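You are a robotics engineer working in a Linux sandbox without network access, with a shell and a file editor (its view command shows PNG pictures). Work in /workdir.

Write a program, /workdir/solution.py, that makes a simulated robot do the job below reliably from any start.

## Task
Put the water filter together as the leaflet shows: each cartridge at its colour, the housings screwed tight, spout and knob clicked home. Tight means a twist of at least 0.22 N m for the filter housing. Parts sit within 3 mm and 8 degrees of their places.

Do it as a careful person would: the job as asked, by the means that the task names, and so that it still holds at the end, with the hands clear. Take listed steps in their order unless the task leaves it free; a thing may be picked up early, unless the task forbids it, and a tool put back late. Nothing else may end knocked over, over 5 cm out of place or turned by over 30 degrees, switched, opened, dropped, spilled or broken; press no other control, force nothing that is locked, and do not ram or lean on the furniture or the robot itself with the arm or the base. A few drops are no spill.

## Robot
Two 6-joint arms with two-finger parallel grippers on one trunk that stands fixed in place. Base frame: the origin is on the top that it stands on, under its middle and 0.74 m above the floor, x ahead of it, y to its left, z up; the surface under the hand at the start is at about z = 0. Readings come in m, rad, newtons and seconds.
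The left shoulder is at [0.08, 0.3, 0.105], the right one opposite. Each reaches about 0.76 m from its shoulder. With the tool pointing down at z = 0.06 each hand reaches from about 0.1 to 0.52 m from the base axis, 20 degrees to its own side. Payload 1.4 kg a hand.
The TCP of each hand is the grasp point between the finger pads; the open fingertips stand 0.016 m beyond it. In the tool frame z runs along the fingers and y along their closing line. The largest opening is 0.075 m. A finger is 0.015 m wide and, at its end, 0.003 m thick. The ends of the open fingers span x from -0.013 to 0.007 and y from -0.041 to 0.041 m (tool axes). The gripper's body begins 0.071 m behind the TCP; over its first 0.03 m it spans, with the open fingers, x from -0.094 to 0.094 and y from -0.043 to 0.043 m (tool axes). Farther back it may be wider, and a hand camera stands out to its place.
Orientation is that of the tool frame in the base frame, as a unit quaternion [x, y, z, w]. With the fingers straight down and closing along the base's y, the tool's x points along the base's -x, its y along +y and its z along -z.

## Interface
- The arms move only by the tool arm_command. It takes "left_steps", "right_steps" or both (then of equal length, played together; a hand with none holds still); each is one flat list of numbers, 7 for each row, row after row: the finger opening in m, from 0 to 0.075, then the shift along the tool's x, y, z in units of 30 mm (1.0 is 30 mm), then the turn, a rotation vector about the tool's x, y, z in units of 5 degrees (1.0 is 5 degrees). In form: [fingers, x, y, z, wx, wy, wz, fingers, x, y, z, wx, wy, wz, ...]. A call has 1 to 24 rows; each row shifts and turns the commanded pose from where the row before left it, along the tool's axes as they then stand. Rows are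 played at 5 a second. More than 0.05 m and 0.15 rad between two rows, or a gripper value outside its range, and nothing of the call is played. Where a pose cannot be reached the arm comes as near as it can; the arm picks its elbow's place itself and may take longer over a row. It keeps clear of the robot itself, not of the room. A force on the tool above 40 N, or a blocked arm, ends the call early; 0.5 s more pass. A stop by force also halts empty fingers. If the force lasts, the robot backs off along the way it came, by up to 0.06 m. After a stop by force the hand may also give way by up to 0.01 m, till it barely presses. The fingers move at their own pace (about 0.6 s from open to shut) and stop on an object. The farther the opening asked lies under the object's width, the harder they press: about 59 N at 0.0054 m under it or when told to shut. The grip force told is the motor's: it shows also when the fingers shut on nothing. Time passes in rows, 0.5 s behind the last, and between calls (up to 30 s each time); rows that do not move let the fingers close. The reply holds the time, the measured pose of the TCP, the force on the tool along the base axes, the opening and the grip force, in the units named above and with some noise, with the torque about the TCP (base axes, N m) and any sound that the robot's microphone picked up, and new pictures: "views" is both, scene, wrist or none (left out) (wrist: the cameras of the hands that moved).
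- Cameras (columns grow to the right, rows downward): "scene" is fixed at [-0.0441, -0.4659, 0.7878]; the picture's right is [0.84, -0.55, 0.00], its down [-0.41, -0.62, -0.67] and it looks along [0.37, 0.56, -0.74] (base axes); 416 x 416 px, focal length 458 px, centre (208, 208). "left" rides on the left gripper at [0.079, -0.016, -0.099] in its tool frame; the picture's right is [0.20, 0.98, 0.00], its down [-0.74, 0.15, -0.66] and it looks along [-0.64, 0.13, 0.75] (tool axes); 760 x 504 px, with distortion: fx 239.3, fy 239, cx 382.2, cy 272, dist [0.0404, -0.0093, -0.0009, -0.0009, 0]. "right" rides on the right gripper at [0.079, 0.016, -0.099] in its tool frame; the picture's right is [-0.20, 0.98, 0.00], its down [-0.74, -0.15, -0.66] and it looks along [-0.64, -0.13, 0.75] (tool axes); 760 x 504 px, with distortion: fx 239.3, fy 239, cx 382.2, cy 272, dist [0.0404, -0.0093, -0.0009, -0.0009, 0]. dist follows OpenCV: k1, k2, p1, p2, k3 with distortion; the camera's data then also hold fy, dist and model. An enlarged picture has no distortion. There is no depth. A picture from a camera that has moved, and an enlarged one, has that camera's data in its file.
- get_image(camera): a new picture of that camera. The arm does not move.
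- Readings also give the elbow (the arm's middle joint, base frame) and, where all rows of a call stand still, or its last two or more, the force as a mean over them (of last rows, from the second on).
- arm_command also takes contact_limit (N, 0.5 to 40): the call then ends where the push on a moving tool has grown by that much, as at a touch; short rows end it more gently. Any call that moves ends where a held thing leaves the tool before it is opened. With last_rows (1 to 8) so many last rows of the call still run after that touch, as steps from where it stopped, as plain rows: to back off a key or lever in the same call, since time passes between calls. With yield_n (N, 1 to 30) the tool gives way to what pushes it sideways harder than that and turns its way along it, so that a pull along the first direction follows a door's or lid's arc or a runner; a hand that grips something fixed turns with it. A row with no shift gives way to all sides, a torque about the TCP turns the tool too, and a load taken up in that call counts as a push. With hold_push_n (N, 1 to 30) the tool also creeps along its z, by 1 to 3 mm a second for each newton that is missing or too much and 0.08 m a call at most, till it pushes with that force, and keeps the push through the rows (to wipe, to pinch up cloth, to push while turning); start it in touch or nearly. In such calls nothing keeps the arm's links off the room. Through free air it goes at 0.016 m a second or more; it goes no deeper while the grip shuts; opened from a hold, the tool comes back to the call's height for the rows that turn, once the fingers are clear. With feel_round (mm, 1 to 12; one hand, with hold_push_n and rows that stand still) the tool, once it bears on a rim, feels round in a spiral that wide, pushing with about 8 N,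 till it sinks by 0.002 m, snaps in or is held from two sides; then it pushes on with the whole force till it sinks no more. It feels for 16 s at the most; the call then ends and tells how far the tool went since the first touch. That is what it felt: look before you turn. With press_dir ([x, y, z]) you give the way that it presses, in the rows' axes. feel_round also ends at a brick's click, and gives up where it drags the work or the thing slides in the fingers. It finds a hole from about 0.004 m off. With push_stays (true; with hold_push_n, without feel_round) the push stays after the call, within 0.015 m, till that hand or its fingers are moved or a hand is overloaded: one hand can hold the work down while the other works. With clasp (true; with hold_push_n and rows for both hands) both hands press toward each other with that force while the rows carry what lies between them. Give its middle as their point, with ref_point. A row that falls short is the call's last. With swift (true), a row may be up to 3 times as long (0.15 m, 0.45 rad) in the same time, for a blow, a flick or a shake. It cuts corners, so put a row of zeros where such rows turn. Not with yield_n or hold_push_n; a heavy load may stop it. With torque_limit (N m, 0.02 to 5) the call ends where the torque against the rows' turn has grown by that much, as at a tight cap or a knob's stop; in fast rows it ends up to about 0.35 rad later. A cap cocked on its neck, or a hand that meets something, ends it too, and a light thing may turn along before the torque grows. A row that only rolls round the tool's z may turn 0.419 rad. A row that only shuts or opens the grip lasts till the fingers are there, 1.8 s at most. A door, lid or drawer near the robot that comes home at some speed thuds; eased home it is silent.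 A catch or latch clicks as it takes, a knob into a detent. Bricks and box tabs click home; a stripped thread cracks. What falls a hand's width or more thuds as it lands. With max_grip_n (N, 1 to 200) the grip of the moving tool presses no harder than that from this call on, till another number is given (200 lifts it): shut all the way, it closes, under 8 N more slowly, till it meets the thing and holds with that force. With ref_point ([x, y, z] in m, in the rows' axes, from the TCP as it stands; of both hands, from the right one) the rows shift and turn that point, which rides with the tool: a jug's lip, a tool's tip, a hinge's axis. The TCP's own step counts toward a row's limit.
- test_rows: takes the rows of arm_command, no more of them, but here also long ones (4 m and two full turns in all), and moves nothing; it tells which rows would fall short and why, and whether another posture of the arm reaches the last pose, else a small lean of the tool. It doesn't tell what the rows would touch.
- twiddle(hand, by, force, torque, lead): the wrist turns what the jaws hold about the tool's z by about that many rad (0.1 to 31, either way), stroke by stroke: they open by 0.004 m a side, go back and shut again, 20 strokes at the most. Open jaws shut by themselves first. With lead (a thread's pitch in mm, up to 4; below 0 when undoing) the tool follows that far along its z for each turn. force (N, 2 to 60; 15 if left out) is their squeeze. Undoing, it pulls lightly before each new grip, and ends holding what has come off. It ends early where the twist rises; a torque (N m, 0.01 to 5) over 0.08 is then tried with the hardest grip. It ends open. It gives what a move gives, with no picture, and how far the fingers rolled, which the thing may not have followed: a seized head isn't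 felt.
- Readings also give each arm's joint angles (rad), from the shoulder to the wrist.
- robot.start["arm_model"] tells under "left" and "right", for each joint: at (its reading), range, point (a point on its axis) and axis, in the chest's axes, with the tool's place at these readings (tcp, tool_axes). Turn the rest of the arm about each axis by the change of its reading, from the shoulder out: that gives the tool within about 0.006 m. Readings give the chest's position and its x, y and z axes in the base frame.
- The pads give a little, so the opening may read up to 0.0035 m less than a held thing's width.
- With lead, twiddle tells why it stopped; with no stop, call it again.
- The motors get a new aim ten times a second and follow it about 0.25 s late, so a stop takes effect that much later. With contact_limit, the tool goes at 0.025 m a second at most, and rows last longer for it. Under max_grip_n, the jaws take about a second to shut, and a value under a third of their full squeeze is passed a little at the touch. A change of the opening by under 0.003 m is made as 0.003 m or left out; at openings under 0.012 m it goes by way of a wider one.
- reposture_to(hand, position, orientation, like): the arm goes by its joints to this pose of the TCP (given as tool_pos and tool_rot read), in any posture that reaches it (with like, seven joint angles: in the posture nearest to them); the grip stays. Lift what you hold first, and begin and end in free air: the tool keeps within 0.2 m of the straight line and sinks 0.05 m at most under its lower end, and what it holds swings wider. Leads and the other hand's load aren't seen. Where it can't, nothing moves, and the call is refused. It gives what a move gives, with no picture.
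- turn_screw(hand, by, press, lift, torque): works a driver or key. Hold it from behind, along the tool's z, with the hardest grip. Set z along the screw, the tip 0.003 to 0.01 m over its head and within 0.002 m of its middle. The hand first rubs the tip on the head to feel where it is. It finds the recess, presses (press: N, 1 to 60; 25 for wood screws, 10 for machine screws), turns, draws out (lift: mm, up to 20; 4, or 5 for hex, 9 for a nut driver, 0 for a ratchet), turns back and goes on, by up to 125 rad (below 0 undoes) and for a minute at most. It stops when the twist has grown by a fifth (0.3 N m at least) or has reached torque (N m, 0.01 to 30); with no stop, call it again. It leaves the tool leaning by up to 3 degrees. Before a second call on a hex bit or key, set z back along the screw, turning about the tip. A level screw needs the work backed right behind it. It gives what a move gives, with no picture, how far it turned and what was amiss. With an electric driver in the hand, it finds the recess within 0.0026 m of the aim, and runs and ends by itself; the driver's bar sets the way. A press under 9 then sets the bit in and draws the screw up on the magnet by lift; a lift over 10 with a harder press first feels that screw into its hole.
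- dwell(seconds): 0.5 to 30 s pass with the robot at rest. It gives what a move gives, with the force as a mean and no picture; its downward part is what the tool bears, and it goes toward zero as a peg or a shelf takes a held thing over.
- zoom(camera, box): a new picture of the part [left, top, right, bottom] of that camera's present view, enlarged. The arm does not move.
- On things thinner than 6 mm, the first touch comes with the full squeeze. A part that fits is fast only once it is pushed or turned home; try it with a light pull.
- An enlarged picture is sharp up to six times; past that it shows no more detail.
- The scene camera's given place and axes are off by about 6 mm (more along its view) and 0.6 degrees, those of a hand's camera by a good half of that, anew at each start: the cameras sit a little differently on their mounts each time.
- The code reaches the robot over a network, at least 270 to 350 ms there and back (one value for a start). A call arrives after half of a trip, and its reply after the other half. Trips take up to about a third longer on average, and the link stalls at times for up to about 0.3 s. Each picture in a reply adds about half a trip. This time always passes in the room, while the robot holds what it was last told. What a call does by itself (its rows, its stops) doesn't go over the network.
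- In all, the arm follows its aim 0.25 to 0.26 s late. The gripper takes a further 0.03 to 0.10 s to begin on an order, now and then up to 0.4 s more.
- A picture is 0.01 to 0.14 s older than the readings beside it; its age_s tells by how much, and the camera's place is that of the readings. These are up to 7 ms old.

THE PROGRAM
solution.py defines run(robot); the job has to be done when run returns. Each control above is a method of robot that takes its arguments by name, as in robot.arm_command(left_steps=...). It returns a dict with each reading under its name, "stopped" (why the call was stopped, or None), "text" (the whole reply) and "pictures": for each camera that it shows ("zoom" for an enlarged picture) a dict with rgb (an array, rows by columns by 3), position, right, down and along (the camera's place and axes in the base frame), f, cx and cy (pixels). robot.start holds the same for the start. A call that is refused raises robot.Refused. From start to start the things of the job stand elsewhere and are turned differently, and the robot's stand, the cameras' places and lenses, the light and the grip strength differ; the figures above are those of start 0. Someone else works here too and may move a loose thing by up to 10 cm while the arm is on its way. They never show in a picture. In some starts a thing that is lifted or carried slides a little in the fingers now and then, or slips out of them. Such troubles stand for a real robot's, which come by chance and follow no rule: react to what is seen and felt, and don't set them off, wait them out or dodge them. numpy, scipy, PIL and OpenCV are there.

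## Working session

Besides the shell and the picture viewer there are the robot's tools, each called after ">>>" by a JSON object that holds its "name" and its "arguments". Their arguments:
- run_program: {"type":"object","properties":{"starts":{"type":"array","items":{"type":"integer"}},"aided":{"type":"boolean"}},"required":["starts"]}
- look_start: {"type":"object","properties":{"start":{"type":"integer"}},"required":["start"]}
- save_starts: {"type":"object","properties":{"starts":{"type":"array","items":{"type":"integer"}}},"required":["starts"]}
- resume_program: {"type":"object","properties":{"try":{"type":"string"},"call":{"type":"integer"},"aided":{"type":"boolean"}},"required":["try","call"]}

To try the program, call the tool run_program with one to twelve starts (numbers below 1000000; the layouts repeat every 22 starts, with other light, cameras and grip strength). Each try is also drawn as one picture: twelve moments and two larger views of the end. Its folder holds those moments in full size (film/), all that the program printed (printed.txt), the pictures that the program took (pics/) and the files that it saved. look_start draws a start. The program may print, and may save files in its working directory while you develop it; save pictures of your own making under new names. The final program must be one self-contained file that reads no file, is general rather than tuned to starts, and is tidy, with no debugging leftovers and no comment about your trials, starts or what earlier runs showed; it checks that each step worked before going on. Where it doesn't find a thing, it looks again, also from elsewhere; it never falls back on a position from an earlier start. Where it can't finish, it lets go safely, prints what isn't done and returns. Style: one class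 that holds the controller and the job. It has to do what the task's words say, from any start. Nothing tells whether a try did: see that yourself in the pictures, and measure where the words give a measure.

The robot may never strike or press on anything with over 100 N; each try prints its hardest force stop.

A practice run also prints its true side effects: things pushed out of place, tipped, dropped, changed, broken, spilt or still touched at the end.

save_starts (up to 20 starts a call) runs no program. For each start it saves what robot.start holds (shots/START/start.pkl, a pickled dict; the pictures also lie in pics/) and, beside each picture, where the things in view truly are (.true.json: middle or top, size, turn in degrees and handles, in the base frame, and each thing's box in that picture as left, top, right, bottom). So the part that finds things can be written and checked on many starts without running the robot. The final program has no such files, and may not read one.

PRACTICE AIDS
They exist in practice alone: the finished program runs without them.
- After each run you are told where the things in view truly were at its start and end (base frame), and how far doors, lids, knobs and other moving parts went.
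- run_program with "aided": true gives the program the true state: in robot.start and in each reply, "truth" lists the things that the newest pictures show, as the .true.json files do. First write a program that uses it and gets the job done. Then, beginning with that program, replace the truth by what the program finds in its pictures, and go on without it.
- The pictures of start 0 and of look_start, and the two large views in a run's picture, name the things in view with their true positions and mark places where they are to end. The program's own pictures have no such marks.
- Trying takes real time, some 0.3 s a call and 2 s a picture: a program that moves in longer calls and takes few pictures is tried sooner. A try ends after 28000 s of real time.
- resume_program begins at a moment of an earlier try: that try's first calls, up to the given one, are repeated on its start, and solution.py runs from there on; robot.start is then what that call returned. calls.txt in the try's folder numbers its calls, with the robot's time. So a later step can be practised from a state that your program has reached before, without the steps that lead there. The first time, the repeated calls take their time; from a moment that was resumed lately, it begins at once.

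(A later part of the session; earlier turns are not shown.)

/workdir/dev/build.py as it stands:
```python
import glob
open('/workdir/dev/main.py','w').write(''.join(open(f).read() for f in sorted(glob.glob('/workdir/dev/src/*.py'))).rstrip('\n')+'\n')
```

```bash
cd /workdir/dev; cat src/72_parts.py src/80_plan.py
```

```text
    # ------------------------------------------------------------ finding the parts

    def lost(self):
        return [part for part in self.parts if part.pose is None]

    def covered(self, part):
        return distance(middle_of(part.kind, part.pose), self.part_solids(part)) < -0.01

    def likes(self, part, views):
        explained = [solid for other in self.parts if other.colour == part.colour and other is not part
                     and other.pose is not None for solid in placed(other.pose, other.kind.solids)]
        return [likeness(view, part.colour, explained + RAILS * (part.colour == 'black')) for view in views]

    def hiding(self, part):
        """What may hide this part. A housing's clear wall and a seal's hole hide nothing worth the name."""
        return [BASE] + FITTINGS[:6:2] * (part.kind is SEAL) \
            + [solid for other in self.parts if other.pose is not None and other is not part and other.kind is not SEAL
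               and not (part.kind is HOUSING and norm(other.pose[:2, 3] - part.pose[:2, 3]) < 0.01)
               for solid in placed(other.pose, other.kind.solids)]

    def edges_seen(self, part, pose, views):
        """The part's edges in each view. From as near as a held part is seen, shading outweighs its colour."""
        solids, held = self.hiding(part), any(arm.held is part for arm in self.arms)
        edges = [moved(pose, part_edges(part, apply(inverse(pose), view.pose[None, :3, 3])[0])) for view in views]
        for rows in edges if held else ():
            rows[:, 9:] = ANY
        return [(view, rows[in_sight(view, rows[:, :3], solids)]) for view, rows in zip(views, edges)]

    def measure(self, part, views, pivot, spread, tries=0):
        """Fits the part to the views; its pose may be off by about the spread along and about the pivot's axes."""
        kind, axes, spread = part.kind, pivot[:3, :3], np.array(spread)
        root = np.block([[axes, np.cross(axes.T, part.pose[:3, 3] - pivot[:3, 3]).T], [0 * axes, axes]]) * spread
        starts = [part.pose, *nudged(part.pose, self.random.normal(size=(tries, 6)) @ root.T)]
        if kind is not SPOUT:
            likes = self.likes(part, views)
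            starts.append(best_near(kind, part.pose, pivot, spread, views, likes, self.random))
        fits = [fit_pose(start, part.pose, root @ root.T, lambda pose, _: self.edges_seen(part, pose, views),
                         (8, 5, 3, 2, 2)[tries == 0:]) for start in starts]
        fit = max(fits, key=lambda fit: fit.support)
        fit.score, fit.telling = len(views) * fit.share, len(views) * 0.6
        if kind is not SPOUT:
            fit.score, fit.telling = np.ravel(match(kind, fit.pose[None], views, likes, self.hiding(part)))
        fit.sound = fit.good >= 10 and fit.share > 0.35 and fit.score >= (1.25 - 2 * fit.share) * fit.telling
        return fit

    def guesses(self, part, views):
        """The most likely poses of a lost part: the best standing one, the best lying one and the best seat."""
        kind = part.kind
        if kind is SPOUT:
            poses = frame(HOLDER, turn(Z, WAYS) @ turn(Y, 0.07))
            part.pose = poses[0]
            traces = [[trace(view, edges, 2) for view, edges in self.edges_seen(part, pose, views) if len(edges)]
                      for pose in poses]
            return [poses[np.argmax([sum(np.sum(found & (abs(off) < 1.5)) for off, _, found in t) for t in traces])]]
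        likes = self.likes(part, views)
        poses = likely_poses(kind, views, likes)
        poses = poses[distance(middle_of(kind, poses), [BASE] + self.part_solids(part)) > 0.4 * min(kind.radius, kind.length)]
        seats = np.array([step.seat if kind is HOUSING else step.home for step in self.steps if step.kind is kind])
        groups = [group for group in (poses[poses[:, 2, 2] > 0.5], poses[poses[:, 2, 2] < 0.5], seats) if len(group)]
        return [group[np.argmax(match(kind, group, views, likes)[0])] for group in groups]

    def locate_lost(self, views):
        """Seeks the lost parts in these views."""
        for part in self.lost():
            kind, fits = part.kind, []
            spread = [min(kind.radius / 5, 0.003 + kind.length / 40)] * 3 + [0.12] * 3
            for part.pose in self.guesses(part, views):
                fit = self.measure(part, views, frame(middle_of(kind, part.pose)), spread)
                resting = at_rest(kind, fit.pose)
                fit.worth = fit.score * (0.5 + fit.share) * (1 if resting is None else 1.2)
                fit.pose = fit.pose if resting is None else resting
                fits.append(fit)
            best = max(fits, key=lambda fit: fit.worth)
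            part.last_place = middle_of(kind, best.pose) if best.sound and best.score > 0.4 else part.last_place
            part.pose = best.pose if best.sound and best.score > 1.1 else None
            part.vote = float(kind is KNOB and best.pose[2, 2] > 0.9)
            if part.pose is not None:
                self.tell_ends(part, views)

    def tell_ends(self, part, views):
        """Turns the part's frame so that its open end is the lower one, as far as the views tell."""
        if part.kind is HOUSING or part.kind is KNOB:
            part.vote += sum(end_vote(part, view, self.hiding(part)) for view in views)
            if part.vote < 0:
                part.pose, part.vote = flipped(part.kind, part.pose), -part.vote
        else:
            part.vote = math.inf

    def lose(self, part):
        part.last_place, part.pose = middle_of(part.kind, part.pose) * [1, 1, 0] + 0.03 * Z, None
        for step in self.steps:
            step.part = None if step.part is part else step.part

    def look_at(self, target, earlier, liking=lambda directions: 0):
        """A clear view of the target from a free hand, from another direction than the earlier views."""
        solids = [s for s in self.part_solids() + self.robot_feet() + [BASE] if distance(target, [s]) > 0.005]
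        known, choices = [unit(view.pose[:3, 3] - target) for view in earlier], []
        for arm in self.arms:
            other, (q, cameras) = self.other(arm), self.vantages(arm, target, 0.18, 0.4)
            directions = unit(cameras[:, :3, 3] - target)
            news = np.min([norm(directions - direction) for direction in known] + [np.full(len(q), 0.7)], 0)
            trouble = 0.15 * (effort(q, arm.q) + effort(other.q, self.rest(other))) + 9 * (arm.held is not None)
            merits = news + liking(directions) + 0.5 * directions[:, 2] - hidden(target, cameras[:, :3, 3], solids) - trouble
            choices += [(merit, arm, goal) for merit, goal in zip(merits, q)]
        if not choices:
            return self.look_scene()
        _, arm, goal = max(choices, key=lambda choice: choice[0])
        self.park(self.other(arm))
        self.travel(arm, goal)
        return self.look(arm)

    def search(self, wanted):
        """Looks for lost parts where they were last or seem to be and, for the wanted kind, all over the table."""
        views, targets = [self.look_scene()], [ORIGIN]
        self.check_places(views[0])
        spots = table_spots(0.1) + 0.03 * Z
        spots = spots[distance(spots, self.robot_feet() + self.part_solids()) > 0.01]
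        while self.lost() and len(views) < 24:
            hints = [part.last_place for part in self.lost()
                     if part.last_place is not None and np.sum(norm(targets - part.last_place) < 0.06) < 3]
            seen = sum(in_sight(view, spots, self.part_solids()) * (norm(spots - view.pose[:3, 3]) < 0.55) + 0.0
                       + (norm(spots - target) < 0.12) for view, target in zip(views, targets))
            if not hints and (seen.min() >= 2 or all(part.kind is not wanted for part in self.lost())):
                break
            targets.append(hints[0] if hints else spots[np.argmin(seen + 3 * norm(spots - targets[-1]) + 9 * (seen >= 2))])
            views.append(self.look_at(targets[-1], views))
            self.locate_lost(views)
        for part in self.lost():
            part.last_place = None

    def make_sure_of_ends(self, part):
        views = []
        while part.vote < 0.9 and len(views) < 3:
            middle, axis = middle_of(part.kind, part.pose), part.pose[:3, 2]
            views.append(self.look_at(middle, views, lambda directions: -4 * abs(abs(directions @ axis) - 0.78)))
            self.confirm(part, views[-1])
            self.tell_ends(part, views[-1:])

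    def check_places(self, view):
        """Counts as lost the tall parts that the view fails to show at their places. Tells whether all are there."""
        about = grid(*[(0, -0.007, 0.007)] * 3)
        missing = []
        for part in self.parts:
            if part.kind in (CARTRIDGE, HOUSING) and part.pose is not None and not part.fast and not self.covered(part):
                score, telling = match(part.kind, shifted(part.pose, about), [view], self.likes(part, [view]), self.hiding(part))
                missing += [part] * bool(np.all((telling > 0.4) & (score < -0.4 * telling)))
        for part in missing:
            self.lose(part)
        return not missing

    def confirm(self, part, *views):
        """Measures a resting part anew."""
        if not self.check_places(views[-1]):
            raise RuntimeError('something has been moved')
        if part.kind is SPOUT and part.pose[2, 2] > 0.9:
            turning = 0.02 if len(views) == 1 else 0.15
            fit = self.measure(part, views, frame(part.pose[:3, 3]), [0.001, 0.001, 0.002, 0.03, 0.03, turning], 16)
        else:
            turning = 0.1 if abs(part.pose[2, 2]) < 0.7 else 0.001
            fit = self.measure(part, views, frame(middle_of(part.kind, part.pose)), [0.005, 0.005, 0.0025, 0.015, 0.015, turning])
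        if not fit.sound:
            self.lose(part)
            raise RuntimeError(f'the {part.kind.name} is not where it was')
        part.pose = fit.pose

    # ------------------------------------------------------------ planning a carry

    def handling(self, arm, part, pose, grips):
        """How well the arm can take or leave the part at this pose with each grip: from 0 to 1."""
        kind, tools = part.kind, pose @ grips
        poses = np.stack([shifted(tools, share * lift_off(kind, pose) * Z) for share in (0, 0.35, 1)]
                         + [backed(tools, by) for by in (0.018, BACK_OFF)], -3)
        return self.merit(arm, part, poses, kind.width + 0.016)

    def merit(self, arm, part, poses, opening):
        """How well the tool gets through each row of poses, by room to move, clearance and ease of the wrist.

        Postures like those in which the present step has had a setback count less.
        """
        needs_must = arm.held is part or part.awkward > 0
        q, room = readings_for(arm, poses)
        room = np.minimum(room, 1.7 + needs_must - abs(q[..., 0])).min(-1)
        merit, able = np.zeros(room.shape), room > (0.02 if needs_must else 0.05)
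        if able.any():
            solids = self.obstacles(arm, part, self.rest(self.other(arm)))
            gap = self.clearance(arm, q[able], solids, hand_balls(arm.side, opening)).min(-1)
            gap += 0.0035 * (part.kind is SEAL)             # so thin that the fingertips may touch what it lies on
            strain = np.mean(q[able][..., 4] ** 2 + 0.3 * q[able][..., 5] ** 2, -1)
            fair = (0.4 + 0.6 * np.minimum(room[able] / 0.2, 1)) * (0.5 + 0.5 * np.minimum(gap / 0.01, 1))
            for failed in arm.failed_at:
                fair *= np.clip(effort(q[able], failed).min(-1) / 0.6, 0.15, 1)
            makeshift = np.interp(gap, (-0.005, 0.0012), (0, 0.005)) * needs_must
            merit[able] = np.where(gap > 0.0012, 1, makeshift) * fair / (1 + 0.15 * strain)
        return merit

    def free_spots(self, kind, reach, count):
        """Level spots with this much room round them: some that both arms reach well, some for each arm."""
        spots = grid(np.arange(-0.24, 0.22, 0.012), np.arange(-0.45, 0.45, 0.012), [0])
        floors = floor_under(spots[:, None] + (reach + 0.006) * spokes(8))
        spots[:, 2] = floors[:, 0]
        room = distance(spots + 0.012 * Z, [BASE, LEAFLET] + FITTINGS + self.robot_feet() + self.part_solids()) - reach
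        usable = (np.ptp(floors, axis=1) == 0) & (room > 0.02)
        spots, room = spots[usable], np.minimum(room[usable], 0.06)
        awkward = [abs(norm(spots - arm.foot[:3, 3]) - 0.3) for arm in self.arms]
        chosen = []
        for cost in [np.max(awkward, 0)] * (2 * count) + awkward * count:
            crowded = sum(norm(spots - spot) < 0.05 for spot in chosen)
            chosen += [spots[np.argmin(crowded + 0.4 * cost - room + 0.03 * norm(spots))]] if len(spots) else []
        return chosen

    def places(self, part, seat, grips, thoroughness):
        """Where the part can be left: its seat, then spots to stand it on, then to lay it on.

        Each has its merits for both arms and all grips, and the value of the best way on to the seat.
        The spout cannot stand; it may go into its socket pointing aside.
        """
        kind, poses = part.kind, [seat]
        if thoroughness > 0 and kind is SPOUT:
            poses += [seat @ frame(ORIGIN, turn(Z, side * angle)) for angle in (0.5, 1, 1.5) for side in (1, -1)]
        elif thoroughness > 0:
            poses += [frame(spot) for spot in self.free_spots(kind, kind.radius, 2)]
        if thoroughness > 1 and kind is not SPOUT and kind is not SEAL:
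            poses += [posed(kind, spot + kind.radius * Z, turn(Z, k * math.pi / 2) @ turn(Y, math.pi / 2))
                      for spot in self.free_spots(kind, kind.length / 2, 1) for k in range(4)]
        final = np.array([near(pose, seat, 1e-6) for pose in poses])
        merits = np.array([[self.handling(arm, part, pose, grips).max(-1) for arm in self.arms] for pose in poses])
        merits[final] *= seating_quality(kind, grips[:, 0])
        carries = np.max(merits[:, None] * merits[None], (2, 3))
        values = final * np.exp(-norm(np.array(poses)[:, :3, 0] - seat[:3, 0]))
        for _ in range(3):
            values = np.where(final, values, 0.7 * np.max(carries * values, 1))
        return [Record(pose=pose, final=f, merits=m, value=v) for pose, f, m, v in zip(poses, final, merits, values)]

    def plan(self, part, seat):
        """The arm and the grip to take the part with, and the places to choose from then. None if there is no way."""
        kind, grips, resting = part.kind, grips_on(part), at_rest(part.kind, part.pose)
        part.pose = part.pose if resting is None else resting
        axis = part.pose[:3, 2]
        if kind is not SPOUT and abs(axis[2]) < 0.95:
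            level = unit(np.cross(Z, axis))
            part.pose = frame(part.pose[:3, 3], np.c_[np.cross(level, axis), level, axis])
        ends = [part.pose] + [flipped(kind, part.pose)] * (kind is CARTRIDGE or kind is SEAL)
        takes = np.array([[self.handling(arm, part, pose, grips) for arm in self.arms] for pose in ends])
        lever = norm(np.cross(grips[:, 0, :3, 3] - kind.length / 2 * Z, part.pose[2, :3]))
        takes *= 1 - 3 * lever[:, None] * (kind is not SEAL)
        for thoroughness, enough in enumerate((0.3, 0.04, 0.004 * (part.awkward < 2)) if takes.any() else ()):
            places = self.places(part, seat, grips, thoroughness)
            values = takes * np.max([place.merits * place.value for place in places], 0)[..., None]
            if values.max() > enough:
                end, arm, grip, way = np.unravel_index(values.argmax(), values.shape)
                part.pose = ends[end]
                return self.arms[arm], grips[grip, way], places
        return None

    def choose_place(self, arm, places):
        """The best of these places for the part as it is held now, turned as suits the arm; or None."""
        kind, best, most = arm.held.kind, None, 0
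        turns = frame(ORIGIN, turn(Z, WAYS[:1] if kind is SPOUT else WAYS))
        for place in places:
            values = self.handling(arm, arm.held, place.pose, turns @ inverse(arm.in_hand)) * (place.value + 1e-6)
            values *= seating_quality(kind, inverse(arm.in_hand)) if place.final else 1
            if values.max() > most:
                best, most = Record(pose=place.pose @ turns[values.argmax()], final=place.final), values.max()
        return best
```

```bash
cd /workdir/dev; cat src/90_job.py
```

```text
    # ------------------------------------------------------------ handling

    def slip_round(self, arm, part, tool, back):
        """Advances the open fingers to this pose from so far behind it."""
        arm.way_out = backed(tool, back)
        self.settle(arm, arm.way_out, 0.004)
        self.straight(arm, backed(tool, 0.022))
        self.straight(arm, tool, 0.005, touching=True)
        if norm(tool_pose(arm)[:3, 3] - tool[:3, 3]) > 0.005:
            raise RuntimeError(f'the fingers met something on their way to the {part.kind.name}')

    def grasp(self, arm, part, grip):
        """Grips the part after a close look at it. Tells whether it still lay as planned."""
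        kind, planned = part.kind, part.pose @ grip
        self.park(self.other(arm))
        arm.opening = kind.width + 0.016
        self.travel(arm, readings_for(arm, backed(planned))[0])
        self.confirm(part, self.look(arm))
        if norm(step_between(planned, part.pose @ grip) * ([1] * 3 + [0.06] * 3)) > 0.008:
            return False
        self.slip_round(arm, part, part.pose @ grip, BACK_OFF)
        self.settle(arm, part.pose @ grip)
        if abs(self.grip(arm, 0, kind.squeeze, 6) - kind.width) > 0.003:
            raise RuntimeError(f'the fingers missed the {kind.name}')
        tool = tool_pose(arm)
        arm.held, arm.in_hand = part, inverse(tool) @ part.pose
        arm.in_hand[1, 3] -= (arm.in_hand @ grip)[1, 3]
        arm.way_out = shifted(tool, lift_off(kind, part.pose) * Z)
        return True

    def inspect(self, arm):
        """Measures how the part sits between the fingers: as before, slid down, or slid and turned in any way."""
        view, part, fits = self.look(arm), arm.held, []
        across = view.tool[:3, 1]
        up = unit(Z - across * across[2])
        pivot = frame(view.tool[:3, 3], np.c_[np.cross(across, up), across, up])
        for aside, down, turned, tries, rarity in ((0.001, 0.001, 0.03, 0, 0), (0.001, 0.007, 0.04, 8, 8),
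                                                   (0.006, 0.006, 0.18, 16, 14), (0.012, 0.012, 0.4, 60, 24)):
            if rarity < 20 or max(fit.share for fit in fits) < 0.6:
                aside, down = np.maximum((aside, down), 0.004 * (part.kind is KNOB))     # so small that it is hard to range
                spread = [aside, 0.0007, down, 0.02, turned, 0.02 + turned * (part.kind is SPOUT)]
                fits.append(self.measure(part, [view], pivot, spread, tries))
                fits[-1].support -= rarity
        arm.in_hand = inverse(view.tool) @ max(fits, key=lambda fit: fit.support).pose
        self.follow_hand(arm)

    def withdraw(self, arm):
        if arm.way_out is not None:
            self.straight(arm, arm.way_out, 0.006)
            arm.way_out = None

    def let_go(self, arm):
        part, arm.held = arm.held, None
        self.grip(arm, arm.width + (0.009 if part.kind is SEAL else 0.016))
        arm.slack = np.array([-FRICTION, FRICTION])
        arm.way_out = backed(tool_pose(arm))
        self.withdraw(arm)

    def lower(self, arm, pose, height):
        """Brings the held part to this height over the pose."""
        goal = shifted(pose, height * Z) @ inverse(arm.in_hand)
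        self.straight(arm, goal, 0.006, touching=True)
        if arm.held.pose[2, 3] > pose[2, 3] + height + 0.005:
            raise RuntimeError(f'the {arm.held.kind.name} met something on its way down')
        self.settle(arm, goal, point=arm.in_hand[:3, 3])

    def press(self, arm, pose, force):
        """Pushes the held part straight down onto the pose, by aiming each joint past it as its softness asks."""
        tool = shifted(pose, (arm.held.pose[2, 3] - pose[2, 3] - 0.001) * Z) @ inverse(arm.in_hand)
        frames = true_links(arm)[:6]
        axes = (frames[:, :3, :3] @ JOINT_AXES[:, :, None])[..., 0]
        wind = dot(np.cross(axes, middle_of(arm.held.kind, pose) - frames[:, :3, 3]), -force * Z) / STIFFNESS
        return self.aim_at(arm, readings_for(arm, tool)[0] + wind + FRICTION * np.tanh(wind / FRICTION))

    def aim_at(self, arm, aim):
        rows = np.linspace(arm.aim, aim, int(effort(aim, arm.aim) / 0.025) + 2)
        return self.send(arm, np.vstack([rows[1:], aim]))

    def touch_down(self, arm, pose):
        """Lets the held part down till it bears lightly. Tells whether it has then come near the pose."""
        self.straight(arm, shifted(pose, 0.002 * Z) @ inverse(arm.in_hand), 0.004, touching=True)
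        self.press(arm, pose, 2.5)
        return arm.held.pose[2, 3] < pose[2, 3] + 0.008

    def set_down(self, arm, pose):
        self.lower(arm, pose, 0.008)
        self.touch_down(arm, pose)
        self.aim_at(arm, arm.q)
        part = arm.held
        self.let_go(arm)
        part.pose = pose

    def find_seat(self, arm, seat):
        """Feels round for the seat till the held part sinks onto it."""
        kind = arm.held.kind
        for offset in np.vstack([ORIGIN, 0.0018 * spokes(5), -0.0032 * spokes(7)]):
            if offset.any():
                self.lower(arm, shifted(seat, offset), arm.held.pose[2, 3] - seat[2, 3] + 0.003)
            if self.touch_down(arm, shifted(seat, offset)):
                return
        raise RuntimeError(f'the {kind.name} does not go onto its seat')

    def click_home(self, arm, seat):
        """Pushes ever harder till the held part clicks, and once more for good measure."""
        part = arm.held
        for force in (7, 12, 16, 19, 22, 25, 28, 31, 34):
            part.fast = self.clicked
            if not self.press(arm, seat, force) or part.fast or part.pose[2, 3] < seat[2, 3] - 0.012:
                break
        part.fast = self.clicked

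    def insert(self, arm, seat):
        """Sets the held part on its seat; a seal is dropped over its neck."""
        part, kind = arm.held, arm.held.kind
        self.clicked = False
        for height in kind.stops:
            if height != kind.stops[0]:
                self.inspect(arm)
            self.lower(arm, seat, height)
        if kind is SEAL:
            self.let_go(arm)
            part.pose = frame((*seat[:2, 3], BASE_TOP + 0.008), seat[:3, :3])
            return
        self.find_seat(arm, seat)
        if kind is KNOB:
            self.click_home(arm, seat)
        self.aim_at(arm, arm.q)
        self.let_go(arm)
        part.turned, part.fast = 0, self.clicked and kind in (KNOB, SPOUT)
        self.check_seat(part, seat, self.look(arm))

    def point_spout(self, part, home):
        """Turns the spout in its socket toward where it has to point. Once it does, pushes it home."""
        views = []
        for _ in range(2):
            views.append(self.look_at(apply(part.pose, SPOUT_LINE)[12], views))
        self.confirm(part, *views)
        part.awkward, grips = 0, grips_on(part)[:, 0]
        wrong = step_between(home, part.pose)[5]
        goals = home @ frame(ORIGIN, turn(Z, wrong * np.array([0, 0.3, 0.6])))
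        tools = np.stack(np.broadcast_arrays(part.pose @ grips, goals[:, None] @ grips), -3)
        tools = np.concatenate([tools, backed(tools, 0.018), backed(tools)], -3)
        merits = np.array([self.merit(arm, part, tools, 0.024) for arm in self.arms])
        merits *= seating_quality(SPOUT, grips) * np.array([1, 0.1, 0.05])[:, None]
        if not merits.any():
            raise RuntimeError('no room to turn the spout')
        side, goal, grip = np.unravel_index(merits.argmax(), merits.shape)
        arm, self.clicked = self.arms[side], False
        if self.grasp(arm, part, grips[grip]):
            self.lower(arm, goals[goal], part.pose[2, 3] - home[2, 3])
            if goal == 0:
                self.click_home(arm, home)
                self.aim_at(arm, arm.q)
            self.let_go(arm)
            self.check_seat(part, shifted(goals[goal], 0 if part.fast else SNAP * Z), self.look(arm))

    def deliver(self, arm, places):
        """Carries the held part to its seat or, failing that, to where it can be taken in a better grip."""
        self.withdraw(arm)
        self.inspect(arm)
        place = self.choose_place(arm, places)
        if place is None:
            raise RuntimeError(f'there is no place for the {arm.held.kind.name}')
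        over = shifted(place.pose, lift_off(arm.held.kind, place.pose) * Z)
        self.travel(arm, readings_for(arm, over @ inverse(arm.in_hand))[0])
        self.inspect(arm)
        arm.way_out = over @ inverse(arm.in_hand)
        (self.insert if place.final else self.set_down)(arm, place.pose)

    def check_seat(self, part, expected, *views):
        """Measures how a part sits on the base. If that is not as expected, it looks again from elsewhere."""
        lean, views, found = 0.05 if part.kind in (SEAL, SPOUT) else 0.015, list(views), None
        for count in range(3):
            part.pose = expected
            if count == len(views):
                views.append(self.look_at(middle_of(part.kind, expected), views))
            fit = self.measure(part, views[-1:], expected, [0.0007, 0.0007, 0.004, lean, lean, 0.1], 4)
            found = fit.pose if fit.sound else found
            if fit.sound and near(fit.pose, expected, 0.002, 0.2):
                break
        if found is not None:
            part.pose = found
        elif not part.fast:
            self.lose(part)

    def tamp(self, part, home):
        """Presses a seal down its neck with a fingertip on each side."""
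        axes = turn(Z, WAYS) @ tool_axes(0, np.radians([0, 10, 20]))[:, None]
        tools = (home @ frame(0.002 * Z, axes) @ frame((-0.0015, 0, -0.016))).reshape(-1, 4, 4)
        poses = np.stack([shifted(tools, height * Z) for height in (0, 0.02, 0.05)], 1)
        merits = [self.merit(arm, part, poses, 0.048) / (3 + effort(readings_for(arm, tools)[0], arm.q)) for arm in self.arms]
        if not np.any(merits):
            raise RuntimeError('no room to press the seal down')
        side, best = np.unravel_index(np.argmax(merits * self.random.uniform(0.8, 1, len(tools))), np.shape(merits))
        arm, (low, close, high) = self.arms[side], poses[best]
        self.park(self.other(arm))
        arm.opening = 0.048
        self.travel(arm, readings_for(arm, high)[0])
        self.look(arm)
        arm.way_out = high
        self.straight(arm, close)
        self.settle(arm, close)
        self.straight(arm, low, 0.004, touching=True)
        self.withdraw(arm)
        self.check_seat(part, home, self.look(arm))
        part.fast = near(part.pose, home, 0.002, 0.2)

    # ------------------------------------------------------------ screwing

    def best_stroke(self, part, seat):
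        """An arm and the tool's poses, in the seat's frame, along the longest good clockwise stroke."""
        axes = turn(Z, -WAYS) @ tool_axes(0, np.radians([12, 18, 25, 35, 45]))[:, None]
        grips = frame(0.099 * Z, axes) @ frame(0.004 * X)
        tools, best, most = seat @ grips, None, 0
        for arm in self.arms:
            merits = self.merit(arm, part, np.stack([tools, backed(tools, 0.012)], -3), 0.068)
            free = self.merit(arm, part, np.stack([backed(tools, 0.022), backed(tools, 0.035)], -3), 0.068) > 0
            for tilt, start, count in grid(range(len(grips)), range(24), range(3, 10)):
                ways = (start + np.arange(count)) % 24
                value = merits[tilt, ways].min() * (count - 1) / (1 + 0.15 * tilt) * free[tilt, ways].any()
                if value > most:
                    best, most = (arm, grips[tilt, ways], np.flatnonzero(free[tilt, ways])), value
        if best is None:
            raise RuntimeError('no room to turn the housing')
        return best

    def sweep(self, arm, tools, touching):
        """Swings the tool from the first of these poses through the others.

        Gives the twist that it then meets, or that of a tight housing if it was stopped.
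        """
        q = readings_for(arm, tools)[0]
        arrived = self.play(arm, readings_for(arm, tools[1:], np.sign(np.diff(q, axis=0)))[0], touching)
        return max(self.reply[f'{arm.name}_ft_torque'][2], -math.inf if arrived else 1.5 * TIGHT)

    def grip_housing(self, arm, tool, squeeze):
        self.settle(arm, tool, 0.001)
        if abs(self.grip(arm, 0, squeeze, 4) - HOUSING.width) > 0.003:
            raise RuntimeError('the fingers missed the housing')

    def stroke(self, arm, tools, squeeze, rise):
        """Grips the housing, turns it along these poses, lets go and comes back. Gives the twist that it took."""
        self.grip_housing(arm, tools[0], squeeze)
        twist = self.sweep(arm, subdivided(shifted(tools, np.linspace(ORIGIN, rise * Z, len(tools))), 2), True)
        self.grip(arm, 0.067)
        self.sweep(arm, subdivided(tools[::-1], 2), False)
        return twist

    def tighten(self, arm, tools, idle):
        """Turns the housing on bit by bit in a firm grip. Tells whether the twist rose well past that of a tight one."""
        self.grip_housing(arm, tools[0], 32)
        tools, tight = subdivided(tools, 12), False
        for count in range(2, len(tools) + 1):
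            if tight := self.sweep(arm, tools[count - 2:count], True) > idle + 2 * TIGHT:
                break
        self.aim_at(arm, arm.q)
        self.grip(arm, 0.067)
        self.sweep(arm, tools[count - 1::-1], False)
        return tight

    def screw_down(self, arm, part, tools):
        """Turns the housing till it is tight. The light grip is a clutch: it slips before the loose base can turn."""
        twists = []
        while part.turned < 4.6 and not part.fast:
            idle = min(np.median(twists or [0.08]), 0.2)
            twists.append(self.stroke(arm, tools, 11, -0.0015))
            part.turned += (len(tools) - 1) / len(WAYS)
            part.fast = twists[-1] > idle + 0.13 and self.tighten(arm, tools[:4], idle)

    def unscrew(self, arm, part, tools):
        self.sweep(arm, subdivided(tools, 2), False)
        for _ in range(math.ceil((min(part.turned, 3) + 0.5) * len(WAYS) / (len(tools) - 1))):
            self.stroke(arm, tools[::-1], 32 if part.fast else 15, 0.0015)
            part.fast = False
        part.turned = None
        self.sweep(arm, subdivided(tools[::-1], 2), False)

    def turn_housing(self, part, step, work):
        """Brings an open hand round the housing's cap, does the work there and takes the hand out again."""
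        arm, grips, entries = self.best_stroke(part, step.seat)
        tools, entry = step.seat @ grips, entries[0]
        self.park(self.other(arm))
        arm.opening = 0.068
        self.travel(arm, readings_for(arm, backed(tools[entry], 0.035))[0])
        self.look(arm)
        self.slip_round(arm, part, tools[entry], 0.035)
        if entry:
            self.sweep(arm, subdivided(tools[entry::-1], 2), False)
        arm.way_out = shifted(tools[0], 0.012 * Z)
        work(arm, part, tools)
        if entry:
            self.sweep(arm, subdivided(tools[:entry + 1], 2), False)
        arm.way_out = backed(tools[entry], 0.035)
        self.withdraw(arm)
        self.check_seat(part, step.home if part.fast else step.seat, self.look(arm))

    # ------------------------------------------------------------ the steps

    def advance(self, step):
        """Takes the next action toward this step."""
        if step.tries == 1:
            for arm in self.arms:
                arm.failed_at = []
        self.search(step.kind)
        if step is not self.next_step():
            return
        loose = [part for part in self.parts if part.kind is step.kind and part.colour == step.colour
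                 and part.pose is not None and not any(part is other.part for other in self.steps)]
        loose.sort(key=lambda part: norm(part.pose[:3, 3] - step.seat[:3, 3]))
        if loose and self.finish_step(step, loose[0]):
            return
        for awkward, part in product(range(3), sorted(loose, key=lambda part: part.attempts // 3)):
            part.awkward = awkward
            if not awkward:
                self.make_sure_of_ends(part)
            if plan := self.plan(part, step.seat):
                part.attempts += 1
                arm, grip, places = plan
                if self.grasp(arm, part, grip):
                    self.deliver(arm, places)
                return
        for part in loose:
            self.lose(part)
        raise RuntimeError(f'no {step.kind.name} can be ' + ('taken' if loose else 'found'))

    def finish_step(self, step, part):
        """Fastens a part that is on its seat, and counts the step as done once the part is home."""
        kind, home = step.kind, near(part.pose, step.home, 0.003)
        if part.fast and (home or kind is not HOUSING) or kind is CARTRIDGE and home:
            step.part = part
        elif kind is SEAL and near(part.pose, step.home, 0.016, 1):
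            self.tamp(part, step.home)
        elif kind is HOUSING and part.turned is not None and near(part.pose, step.home, THREAD + 0.004, 0.1):
            self.turn_housing(part, step, self.unscrew if part.fast or part.turned > 4.5 else self.screw_down)
        elif kind is SPOUT and near(part.pose, step.home, 0.012, 0.2):
            self.point_spout(part, step.home)
        else:
            return False
        return True

    def recover(self, step):
        """After a setback: backs the hands out, puts aside what they hold and sees to the bare cartridges."""
        for arm in self.arms:
            if arm.held is None and arm.opening == 0:
                self.grip(arm, arm.width + 0.016)
            self.withdraw(arm)
            if part := arm.held:
                part.vote = 0 if part.kind is HOUSING else part.vote
                self.deliver(arm, self.places(part, step.seat, grips_on(part), 2)[part.kind is not SPOUT:])
        for done in self.steps:
            if done.kind is CARTRIDGE and done.part is not None and not self.covered(done.part):
                self.check_seat(done.part, done.home)
                if done.part is not None and not near(done.part.pose, done.home, 0.003):
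                    done.part = None

    def next_step(self):
        return next((step for step in self.steps if step.part is None), None)

    def attempt(self, action, *arguments):
        try:
            action(*arguments)
            return True
        except (RuntimeError, self.robot.Refused) as setback:
            print(f'Setback: {setback}.')
            if self.last_goal is not None:
                arm, q = self.last_goal
                arm.failed_at.append(q)
            self.last_goal = None
            return False

    def leave(self, arm):
        """Lowers whatever the hand still holds till it bears, lets it go and takes the hand away."""
        while arm.held is not None:
            tool = tool_pose(arm)
            self.attempt(self.straight, arm, shifted(tool, -0.015 * Z), 0.004, True)
            if arm.held is not None and tool_pose(arm)[2, 3] > tool[2, 3] - 0.008:
                self.let_go(arm)
        self.park(arm)

    def run(self):
        if self.attempt(self.open_up) and any(self.attempt(self.prepare) for _ in range(3)):
            well = True
            while (step := self.next_step()) and step.tries < 24:
                step.tries += 1
                well = self.attempt(self.advance if well else self.recover, step)
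            if step is not None:
                self.attempt(self.recover, step)
        for arm in self.arms:
            self.attempt(self.leave, arm)
        undone = [f'{step.colour} {step.kind.name}' for step in self.steps if step.part is None]
        print('Not fitted: ' + ', '.join(undone) + '.' if undone else 'The filter is put together.')


def run(robot):
    FilterAssembly(robot).run()
```

```bash
cd /workdir/dev; cat y9.py; cat xp3.txt; cat mk.py; cat dbg.txt; cat ed.py; ls /workdir; ls /workdir/runs 2>/dev/null | tail -20
```

```text
from rp import *
ims=[]
for d in sys.argv[1:]:
    views,T,st,sol=pickle.load(open(f'/workdir/runs/{d}/views.pkl','rb'))
    t=[t for t in T if 'spout' in t['name']][0];print(t)
    c=np.array(t['centre'])-[.279,.046,0]
    for v in views[1:]:
        ims.append(fitto(crop(show(v,None,3),v,c+.08*spokes(8),3,5),260,330))
mont(ims,6)


def run(robot):
    job = Traced(Logged(robot, RESUME[1]))
    job.load(f'/workdir/runs/{RESUME[0]}/state{RESUME[1]}.pkl')
    job.note(robot.start)
    step = job.steps[-1]
    while DROPS['spout']:
        job.attempt(job.advance, step)
    part = [p for p in job.parts if p.kind is SPOUT][0]
    for arm in job.arms:
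        if arm.opening == 0:
            job.grip(arm, 0.024)
    job.save()
    views = [job.look_scene()]
    for k in range(6):
        views.append(job.look_at(part.last_place if part.pose is None else part.pose[:3, 3], views))
    pickle.dump((views, job.robot.truth, job.station, job.part_solids()), open('views.pkl', 'wb'))
"""mk.py [try call]: solution.py = main + harness"""
import sys,os
exec(open('/workdir/dev/build.py').read())
d=open('/workdir/dev/dbg.txt').read();m=open('/workdir/dev/main.py').read()
open('/workdir/dev/traced.py','w').write(m+d)
if len(sys.argv)>2: d=d.replace('RESUME = None',f'RESUME = ({sys.argv[1]!r}, {sys.argv[2]})')
d=d.replace('DROPS = {}','DROPS = dict('+os.environ.get('DROPS','')+')')
open('/workdir/solution.py','w').write(m+d)


# ================================================================ development harness
import pickle, time, os, functools
RESUME = None
DROPS = {}
import builtins, sys


def print(*a, **k):
    if os.getcwd().endswith('/dev'):
        return builtins.print(*a, **k)
    with open('trace.txt', 'a') as h:
        builtins.print(*a, file=h)
    if str(a[0]).startswith(('Not fitted', 'The filter is')):
        builtins.print(*a)


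np.set_printoptions(precision=3, suppress=True, linewidth=170)
KINDS = {k.name: k for k in (SEAL, CARTRIDGE, HOUSING, KNOB, SPOUT)}
TRUE_NAMES = {'seal': 'seal', 'cartridge': 'cartridge', 'housing': 'filter housing', 'knob': 'knob', 'spout': 'filter spout'}


def mm(v):
    return (np.asarray(v) * 1000).round(1)


class Logged:
    drop = None

    def __init__(s, robot, n=0):
        s._r, s._f, s.start, s.Refused, s.n, s.last, s.truth = robot, open('log.pkl', 'wb'), robot.start, robot.Refused, n, robot.start, []
        s._put('start', {}, robot.start)

    def _put(s, name, k, r):
        r = dict(r)
        r['pictures'] = {c: {**p, 'rgb': cv2.imencode('.png', np.asarray(p['rgb']))[1]} for c, p in r.get('pictures', {}).items()}
        pickle.dump((s.n, name, k, r), s._f)
        s._f.flush()

    def __getattr__(s, name):
        f = getattr(s._r, name)

        def call(**k):
            s.n += 1
            if name == 'arm_command' and s.drop is not None:
                key = [c for c in k if c.endswith('_steps')][0]
                rows = np.array(k[key]).reshape(-1, 7)
                at = int(s.drop[0] * (len(rows) - 1))
                rows[at:at + 3, 0] = s.drop[1]
                k[key], s.drop = np.vstack([rows, np.zeros((5, 7))])[:max(24, len(rows))].ravel().tolist(), None
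            try:
                r = f(**k)
            except s.Refused as e:
                s.n -= 1
                raise
            s._put(name, k, r)
            s.last = r if 'time' in r else s.last
            if r.get('pictures'):
                s.truth = r.get('truth', [])
            odd = [l for l in r['text'].split('\n') if not l.startswith(('left_', 'right_', 'chest', 'time', 'stopped', 'left joints allow', 'right joints allow')) and name != 'get_image']
            if r.get('stopped') or odd:
                print(f'      #{s.n}', r.get('stopped') or '', *odd)
            return r
        return call


def pname(p):
    return f'{p.colour} {p.kind.name}'


def pstr(p):
    return 'lost' if p.pose is None else f'{mm(p.pose[:3, 3])} ax {mm(p.pose[:3, 2]).round()}'


class Traced(FilterAssembly):
    base_true = None
    keep_states = True

    def say(s, *a):
        print(f'#{s.robot.n} {s.robot.last.get("time", 0):.0f}s', *a, flush=True)

    def versus(s, p):
        for t in s.robot.truth:
            if t['name'] == 'water filter base':
                s.base_true = frame(np.array(t['centre']) * [1, 1, 0], turn(Z, math.radians(t['yaw'] + 90)))
        T = [t for t in s.robot.truth if TRUE_NAMES[p.kind.name] in t['name'] and (p.kind is not HOUSING or 'seal' not in t['name'])]
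        s.true = None
        if s.base_true is None or not T or p.pose is None:
            return ''
        mid = middle_of(p.kind, p.pose) + (0.029 * p.pose[:3, 0] + 0.0025 * p.pose[:3, 2] if p.kind is SPOUT else 0)
        P = apply(inverse(s.base_true), np.array([t['centre'] for t in T]))
        i = np.argmin(norm(P - mid))
        s.true = P[i]
        yaw = f'yaw {math.degrees(math.atan2(p.pose[1, 0], p.pose[0, 0])):.1f}/{T[i]["yaw"]} ' * (p.kind is SPOUT)
        return f'{yaw}ERR {mm(mid - P[i])} tilt {math.degrees(math.acos(np.clip(p.pose[2, 2], -1, 1))):.1f}/{T[i].get("tilt", 0)}'

    def save(s):
        if s.keep_states:
            pickle.dump({k: v for k, v in vars(s).items() if k not in ('robot', 'reply')}, open(f'state{s.robot.n}.pkl', 'wb'))

    def load(s, path):
        vars(s).update(pickle.load(open(path, 'rb')), loaded=True)
        for p in s.parts + s.steps:
            p.kind = KINDS[p.kind.name]

    loaded = False

    def open_up(s):
        if not s.loaded:
            super().open_up()

    def prepare(s):
        if s.loaded:
            return
        super().prepare()
        s.say('prepared; station', mm(s.station[:3, 3]), [st.colour for st in s.steps[3:6]])
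        for p in s.parts:
            print('    ', pname(p), pstr(p), 'vote', round(p.vote, 2), s.versus(p))

    def advance(s, step):
        s.save()
        s.say('=== step', [st is step for st in s.steps].index(True), pname(step), 'try', step.tries)
        return super().advance(step)

    def recover(s, step):
        s.say('=== recover')
        return super().recover(step)

    def play(s, arm, path, touching=False):
        s.depth = getattr(s, 'depth', 0) + 1
        if s.depth > 1:
            s.say('  RESYNC', arm.name, mm(tool_steps(np.array([arm.q, path[-1]]))[0]), s.reply[arm.name + '_force'])
        try:
            return super().play(arm, path, touching)
        finally:
            s.depth -= 1

    def route(s, arm, goal, *a):
        r = super().route(arm, goal, *a)
        if r is not None and arm.held is not None and DROPS.get(arm.held.kind.name, 0) > 0:
            import random
            if random.random() < DROPS.get('p', 1):
                DROPS[arm.held.kind.name] -= 1
                s.robot.drop = random.uniform(0.15, 0.85), min(arm.width + 0.012, WIDEST)
                s.say('  TEST DROP', s.robot.drop)
        if r is None:
            print('      no route', a)
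        return r

    def watch(s):
        known = vars(s).setdefault('known', [])
        for t in s.robot.truth:
            c = np.array(t['centre'])
            near = min(norm(c - s.robot.last[a.name + '_tool_pos']) for a in s.arms)
            if not any(n == t['name'] and norm(c - k) < 0.005 for n, k in known):
                if s.robot.n > 3 and sum(n == t['name'] for n, k in known) >= (3 if 'housing' in t['name'] else 1) and near > 0.11:
                    s.say('  TRUTH', t['name'], mm(c if s.base_true is None else apply(inverse(s.base_true), c[None])[0]), t.get('tilt'), t['yaw'])
                if near > 0.11 or not any(a.held for a in s.arms):
                    known.append((t['name'], c))

    def look_scene(s):
        v = super().look_scene()
        v.n = s.robot.n
        s.watch()
        return v

    def inspect(s, arm):
        old, s.hush = arm.in_hand, []
        super().inspect(arm)
        F, s.hush = s.hush, None
        k = int(np.argmax([f.support for f in F]))
        print(f'        inspect H{k}', [round(f.support) for f in F], f'share {F[k].share:.2f} of {F[k].good / max(F[k].share, .01):.0f}', pstr(arm.held),
              'moved', mm(middle_of(arm.held.kind, arm.held.pose) - middle_of(arm.held.kind, tool_pose(arm) @ old)), s.versus(arm.held))

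    def look(s, arm):
        v = super().look(arm)
        v.n = s.robot.n
        s.watch()
        s.say('  look', arm.name[0], v.fit.good, round(v.fit.share, 2), '' if v.fit.sound else 'UNS')
        return v

    def measure(s, part, views, *a, **k):
        old = part.pose
        f = super().measure(part, views, *a, **k)
        p = Record(kind=part.kind, pose=f.pose)
        if s.keep_states and not getattr(s, 'hush', None):
            lean = [Record(**{k: x for k, x in vars(v).items() if k not in ('image', 'colours', 'free', 'fit')}, free=cv2.imencode('.png', v.free)[1]) for v in views]
            s.versus(p)
            with open('fits.meta', 'ab') as h:
                pickle.dump(Record(n=s.robot.n, kind=part.kind.name, colour=part.colour, views=lean, old=old, pose=f.pose, args=a, true=s.true,
                                   held=getattr(s, 'hush', None) is not None, hiding=s.hiding(part), sound=f.sound), h)
        if getattr(s, 'hush', None) is not None:
            s.hush.append(f)
            return f
        print(f'        measure {pname(part)} n{len(views)} good {f.good} share {f.share:.2f} score {f.score:.2f}/{f.telling:.2f}', '' if f.sound else 'UNSOUND',
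              pstr(p), 'moved', mm(middle_of(part.kind, f.pose) - middle_of(part.kind, old)), s.versus(p))
        return f

    def lose(s, part):
        s.say('  LOST', pname(part), pstr(part))
        return super().lose(part)

    def grasp(s, arm, part, grip):
        s.say('take', pname(part), pstr(part), arm.name, 'AWKWARD' * part.awkward, f'tilt {math.degrees(math.atan2(-(grip[2, 0]), -grip[2, 2])):.0f} at {mm(grip[:3, 3])}')
        return super().grasp(arm, part, grip)

    def grip(s, arm, opening, *a, **k):
        w = super().grip(arm, opening, *a, **k)
        if opening == 0 and not getattr(s, 'quiet', False):
            s.say('  shut', mm(w), s.reply[arm.name + '_finger_force'])
        return w

    def lower(s, arm, pose, height):
        try:
            return super().lower(arm, pose, height)
        finally:
            s.say('  lower', mm(height), pstr(arm.held) if arm.held else '')

    def press(s, arm, pose, force, *a, **k):
        r = super().press(arm, pose, force, *a, **k)
        s.say('  press', force, pstr(arm.held), s.reply[arm.name + '_force'], 'CLICK' * s.clicked)
        return r

    def set_down(s, arm, pose):
        s.say('set down at', mm(pose[:3, 3]), pose[:3, 2])
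        return super().set_down(arm, pose)

    def best_stroke(s, *a):
        b = super().best_stroke(*a)
        s.say(f'screw {b[0].name} tilt {math.degrees(math.acos(-b[1][0, 2, 2])):.0f} x {15 * len(b[1]) - 15}')
        return b

    def stroke(s, arm, tools, squeeze, *a, **k):
        s.quiet = True
        t = super().stroke(arm, tools, squeeze, *a, **k)
        s.quiet = False
        s.say('  stroke', squeeze, len(tools), 'twist', t)
        return t

    def sweep(s, arm, tools, touching):
        t = super().sweep(arm, tools, touching)
        if touching and len(tools) == 2:
            print('        twist', t)
        return t


def run(robot):
    job = Traced(Logged(robot, RESUME[1] if RESUME else 0))
    if RESUME:
        job.load(f'/workdir/runs/{RESUME[0]}/state{RESUME[1]}.pkl')
        job.note(robot.start)
    job.run()
    job.say('end; cpu', round(time.process_time()))
import glob
def sub(old,new,count=1):
    hits=[f for f in glob.glob('/workdir/dev/src/*.py') if old in open(f).read()]
    assert len(hits)==1,(len(hits),old[:80])
    s=open(hits[0]).read();assert count==0 or s.count(old)==count,(s.count(old),old[:80]);open(hits[0],'w').write(s.replace(old,new))
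def func(name,new):
    """replace a whole function or method"""
    import re
    for f in glob.glob('/workdir/dev/src/*.py'):
        s=open(f).read();m=re.search(r'^( *)(@staticmethod\n *)?def '+name+r'\(',s,re.M)
        if m:
            ind=len(m.group(1));lines=s[m.start():].split('\n');i=2 if m.group(2) else 1
            while i<len(lines) and (not lines[i].strip() or len(lines[i])-len(lines[i].lstrip())>ind): i+=1
            while not lines[i-1].strip(): i-=1
            rest='\n'.join(lines[i:])
            open(f,'w').write(s[:m.start()]+(new.strip('\n')+'\n'+rest if new.strip() else rest.lstrip('\n')));return
    raise KeyError(name)
import atexit;atexit.register(lambda:exec(open('/workdir/dev/build.py').read()))
dev
pics
runs
shots
solution.py
start0
033_start4
033_start6
034_start1
035_start0
035_start1
035_start5
035_start7
035_start8
035_start9
036_start11
036_start12
036_start13
036_start14
036_start2
036_start9
037_start14
038_start14
039_start14
040_start14
041_start14
```

```bash
cd /workdir/dev; cat rp.py; cat sb.sh pl.sh
```

```text
"""replay of a logged try"""
import sys,glob,re
sys.path.insert(0,'/workdir/dev')
exec(open('/workdir/dev/build.py').read())
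open('/workdir/dev/traced.py','w').write(open('/workdir/dev/main.py').read()+open('/workdir/dev/dbg.txt').read())
from traced import *
import traced,tool
from tool import show,plate,side,mont
class Stop(Exception): pass
def readlog(d):
    out={}
    with open(f'/workdir/runs/{d}/log.pkl','rb') as f:
        while True:
            try: n,name,k,r=pickle.load(f)
            except (EOFError,pickle.UnpicklingError): return out
            out[n]=(name,k,r)
def decoded(r): return {**r,'pictures':{c:{**p,'rgb':cv2.imdecode(p['rgb'],1)} for c,p in r.get('pictures',{}).items()}}
class Again:
    class Refused(Exception): pass
    def __init__(s,log,n,until): s.log,s.n,s.until,s.truth=log,n,until,[];s.start=s.last=decoded(log[min(log)][2])
    def __getattr__(s,name):
        def call(**k):
            if s.n>=s.until or s.n+1 not in s.log: raise Stop
            s.n+=1;nm,k0,r=s.log[s.n]
            if nm!=name: print('DIVERGED at',s.n,nm,name);raise Stop
            if 'refused' in r: raise s.Refused(r['refused'])
            r=decoded(r);s.last=r if 'time' in r else s.last
            if r['pictures']: s.truth=r.get('truth',[])
            return r
        return call
class Keep(Traced):
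    keep_states=False
    def look(s,arm):
        v=super().look(arm);v.n=s.robot.n;v.arm=arm;s.views[s.robot.n]=v;return v
    def look_scene(s):
        v=super().look_scene();v.n=s.robot.n;s.views[s.robot.n]=v;return v
    def measure(s,part,views,*a,**k):
        old=part.pose;f=super().measure(part,views,*a,**k);s.fits.append(Record(n=s.robot.n,part=part,old=old,views=views,args=a,fit=f,hiding=s.hiding(part)));return f
def job_at(d,until,since=None):
    """replays from the last saved state before `since` up to call `until`"""
    log=readlog(d);ns=sorted(int(re.findall(r'state(\d+)',f)[0]) for f in glob.glob(f'/workdir/runs/{d}/state*.pkl'))
    ns=[n for n in ns if n<=(until-1 if since is None else since)];n=ns[-1] if ns else 0
    j=Keep(Again(log,n,until));j.views={};j.fits=[]
    if ns:
        j.load(f'/workdir/runs/{d}/state{n}.pkl');j.reply=[decoded(log[k][2]) for k in range(n,min(log)-1,-1) if log[k][0]!='get_image' and 'refused' not in log[k][2]][0]
        next(st for st in j.steps if st.part is None).tries-=1
    try: j.run()
    except Stop: pass
    return j
def pe(part,v,pose=None):
    pose=part.pose if pose is None else pose
    return moved(pose,part_edges(part,apply(inverse(pose),v.pose[None,:3,3])[0]))
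def crop(im,v,pts,k,pad=40):
    p=(project(v,pts)+.5)*k;lo=np.maximum(p.min(0)-pad*k,0).astype(int);hi=(p.max(0)+pad*k).astype(int);return im[lo[1]:hi[1],lo[0]:hi[0]]
def fitpic(j,f,k=3,vi=0,whole=False):
    v=f.views[vi];e=j.edges_seen(f.part,f.fit.pose,[v])[0][1];im=show(v,e,k,reach=2,rad=10)
    if not whole: im=crop(im,v,apply(f.fit.pose,f.part.kind.skin[:,:3]),k,25).copy()
    cv2.putText(im,f'#{f.n}',(5,20),0,.7,(255,0,0),2);return im

def loadfits(kind=None,pat='*'):
    out=[x for f in sorted(glob.glob(f'/workdir/dev/fits/{pat}.pkl')) for x in pickle.load(open(f,'rb')) if kind in(None,x.kind)]
    for x in out: x.view.image=x.view.image.astype(np.float32);x.kind=KINDS[x.kind]
    return out
def xpic(x,pose=None,k=3,edges=True):
    pose=x.pose if pose is None else pose;v=x.view;e=pe(x,v,pose);e=e[in_sight(v,e[:,:3],x.hiding)]
    im=crop(show(v,e if edges else None,k,reach=2,rad=12),v,apply(pose,x.kind.skin[:,:3]),k,15).copy();cv2.putText(im,f'{x.d[4:]} {x.n}',(5,20),0,.7,(255,0,0),2);return im
def fitto(im,w,h):
    s=min(w/im.shape[1],h/im.shape[0]);return cv2.resize(im,None,fx=s,fy=s,interpolation=cv2.INTER_AREA if s<1 else cv2.INTER_CUBIC)

def loadmeta(kind=None,pat='*',held=None,where='/workdir/dev/fits/{}.meta'):
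    for f in sorted(glob.glob(where.format(pat))):
        with open(f,'rb') as h:
            while True:
                try: x=pickle.load(h)
                except (EOFError,pickle.UnpicklingError): break
                if kind in(None,x.kind) and held in(None,x.held):
                    x.kind=KINDS[x.kind];v=x.view;v.image=cv2.GaussianBlur(cv2.imdecode(v.png,1).astype(np.float32),(0,0),.6);v.free=cv2.imdecode(v.free,0)
                    if not hasattr(x,'d'): x.d=f.split('/')[-2]
                    yield x

def metas(d,kind=None,held=None):
    """fits of a run, with their pictures"""
    log=None
    with open(f'/workdir/runs/{d}/fits.meta','rb') as h:
        while True:
            try: x=pickle.load(h)
            except (EOFError,pickle.UnpicklingError): return
            if kind in(None,x.kind) and held in(None,x.held):
                log=log or readlog(d)
                x.kind=KINDS[x.kind];x.d=d
                for v in x.views:
                    pic=list(decoded(log[v.n][2])['pictures'].values())[0]
                    v.image=new_view(pic).image;v.free=cv2.imdecode(v.free,0);v.colours=colour_map(v)
                x.view=x.views[-1]
                yield x
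#!/bin/bash
# summary of odd events in runs
for d in "$@"; do f=/workdir/runs/$d/trace.txt; [ -f $f ] || f=/workdir/runs/$d/printed.txt; echo "== $d"; grep -E "Setback|AWKWARD|TEST DROP|RESYNC|TRUTH|LOST|no route|leant|thud|crack|left the tool|force on|inspect H[123]|Not fitted|put together|Error|out of reach|stopped in" $f | sed -E 's/ +/ /g; s/\[ /[/g' | cut -c1-170 | uniq -c | head -${N:-30}; done
#!/bin/bash
# pl.sh dir from to : compact printed.txt between call numbers
awk -v a=${2:-0} -v b=${3:-99999} '{ if (match($0,/^#[0-9]+/)) n=substr($0,2,RLENGTH-1)+0; if (n>=a && n<=b) print }' $(ls /workdir/runs/$1/trace.txt /workdir/runs/$1/printed.txt 2>/dev/null | tail -1) | sed -E 's/ +/ /g; s/\[ /[/g; s/measure //; s/good //; s/share //; s/score //' | cut -c1-170
```

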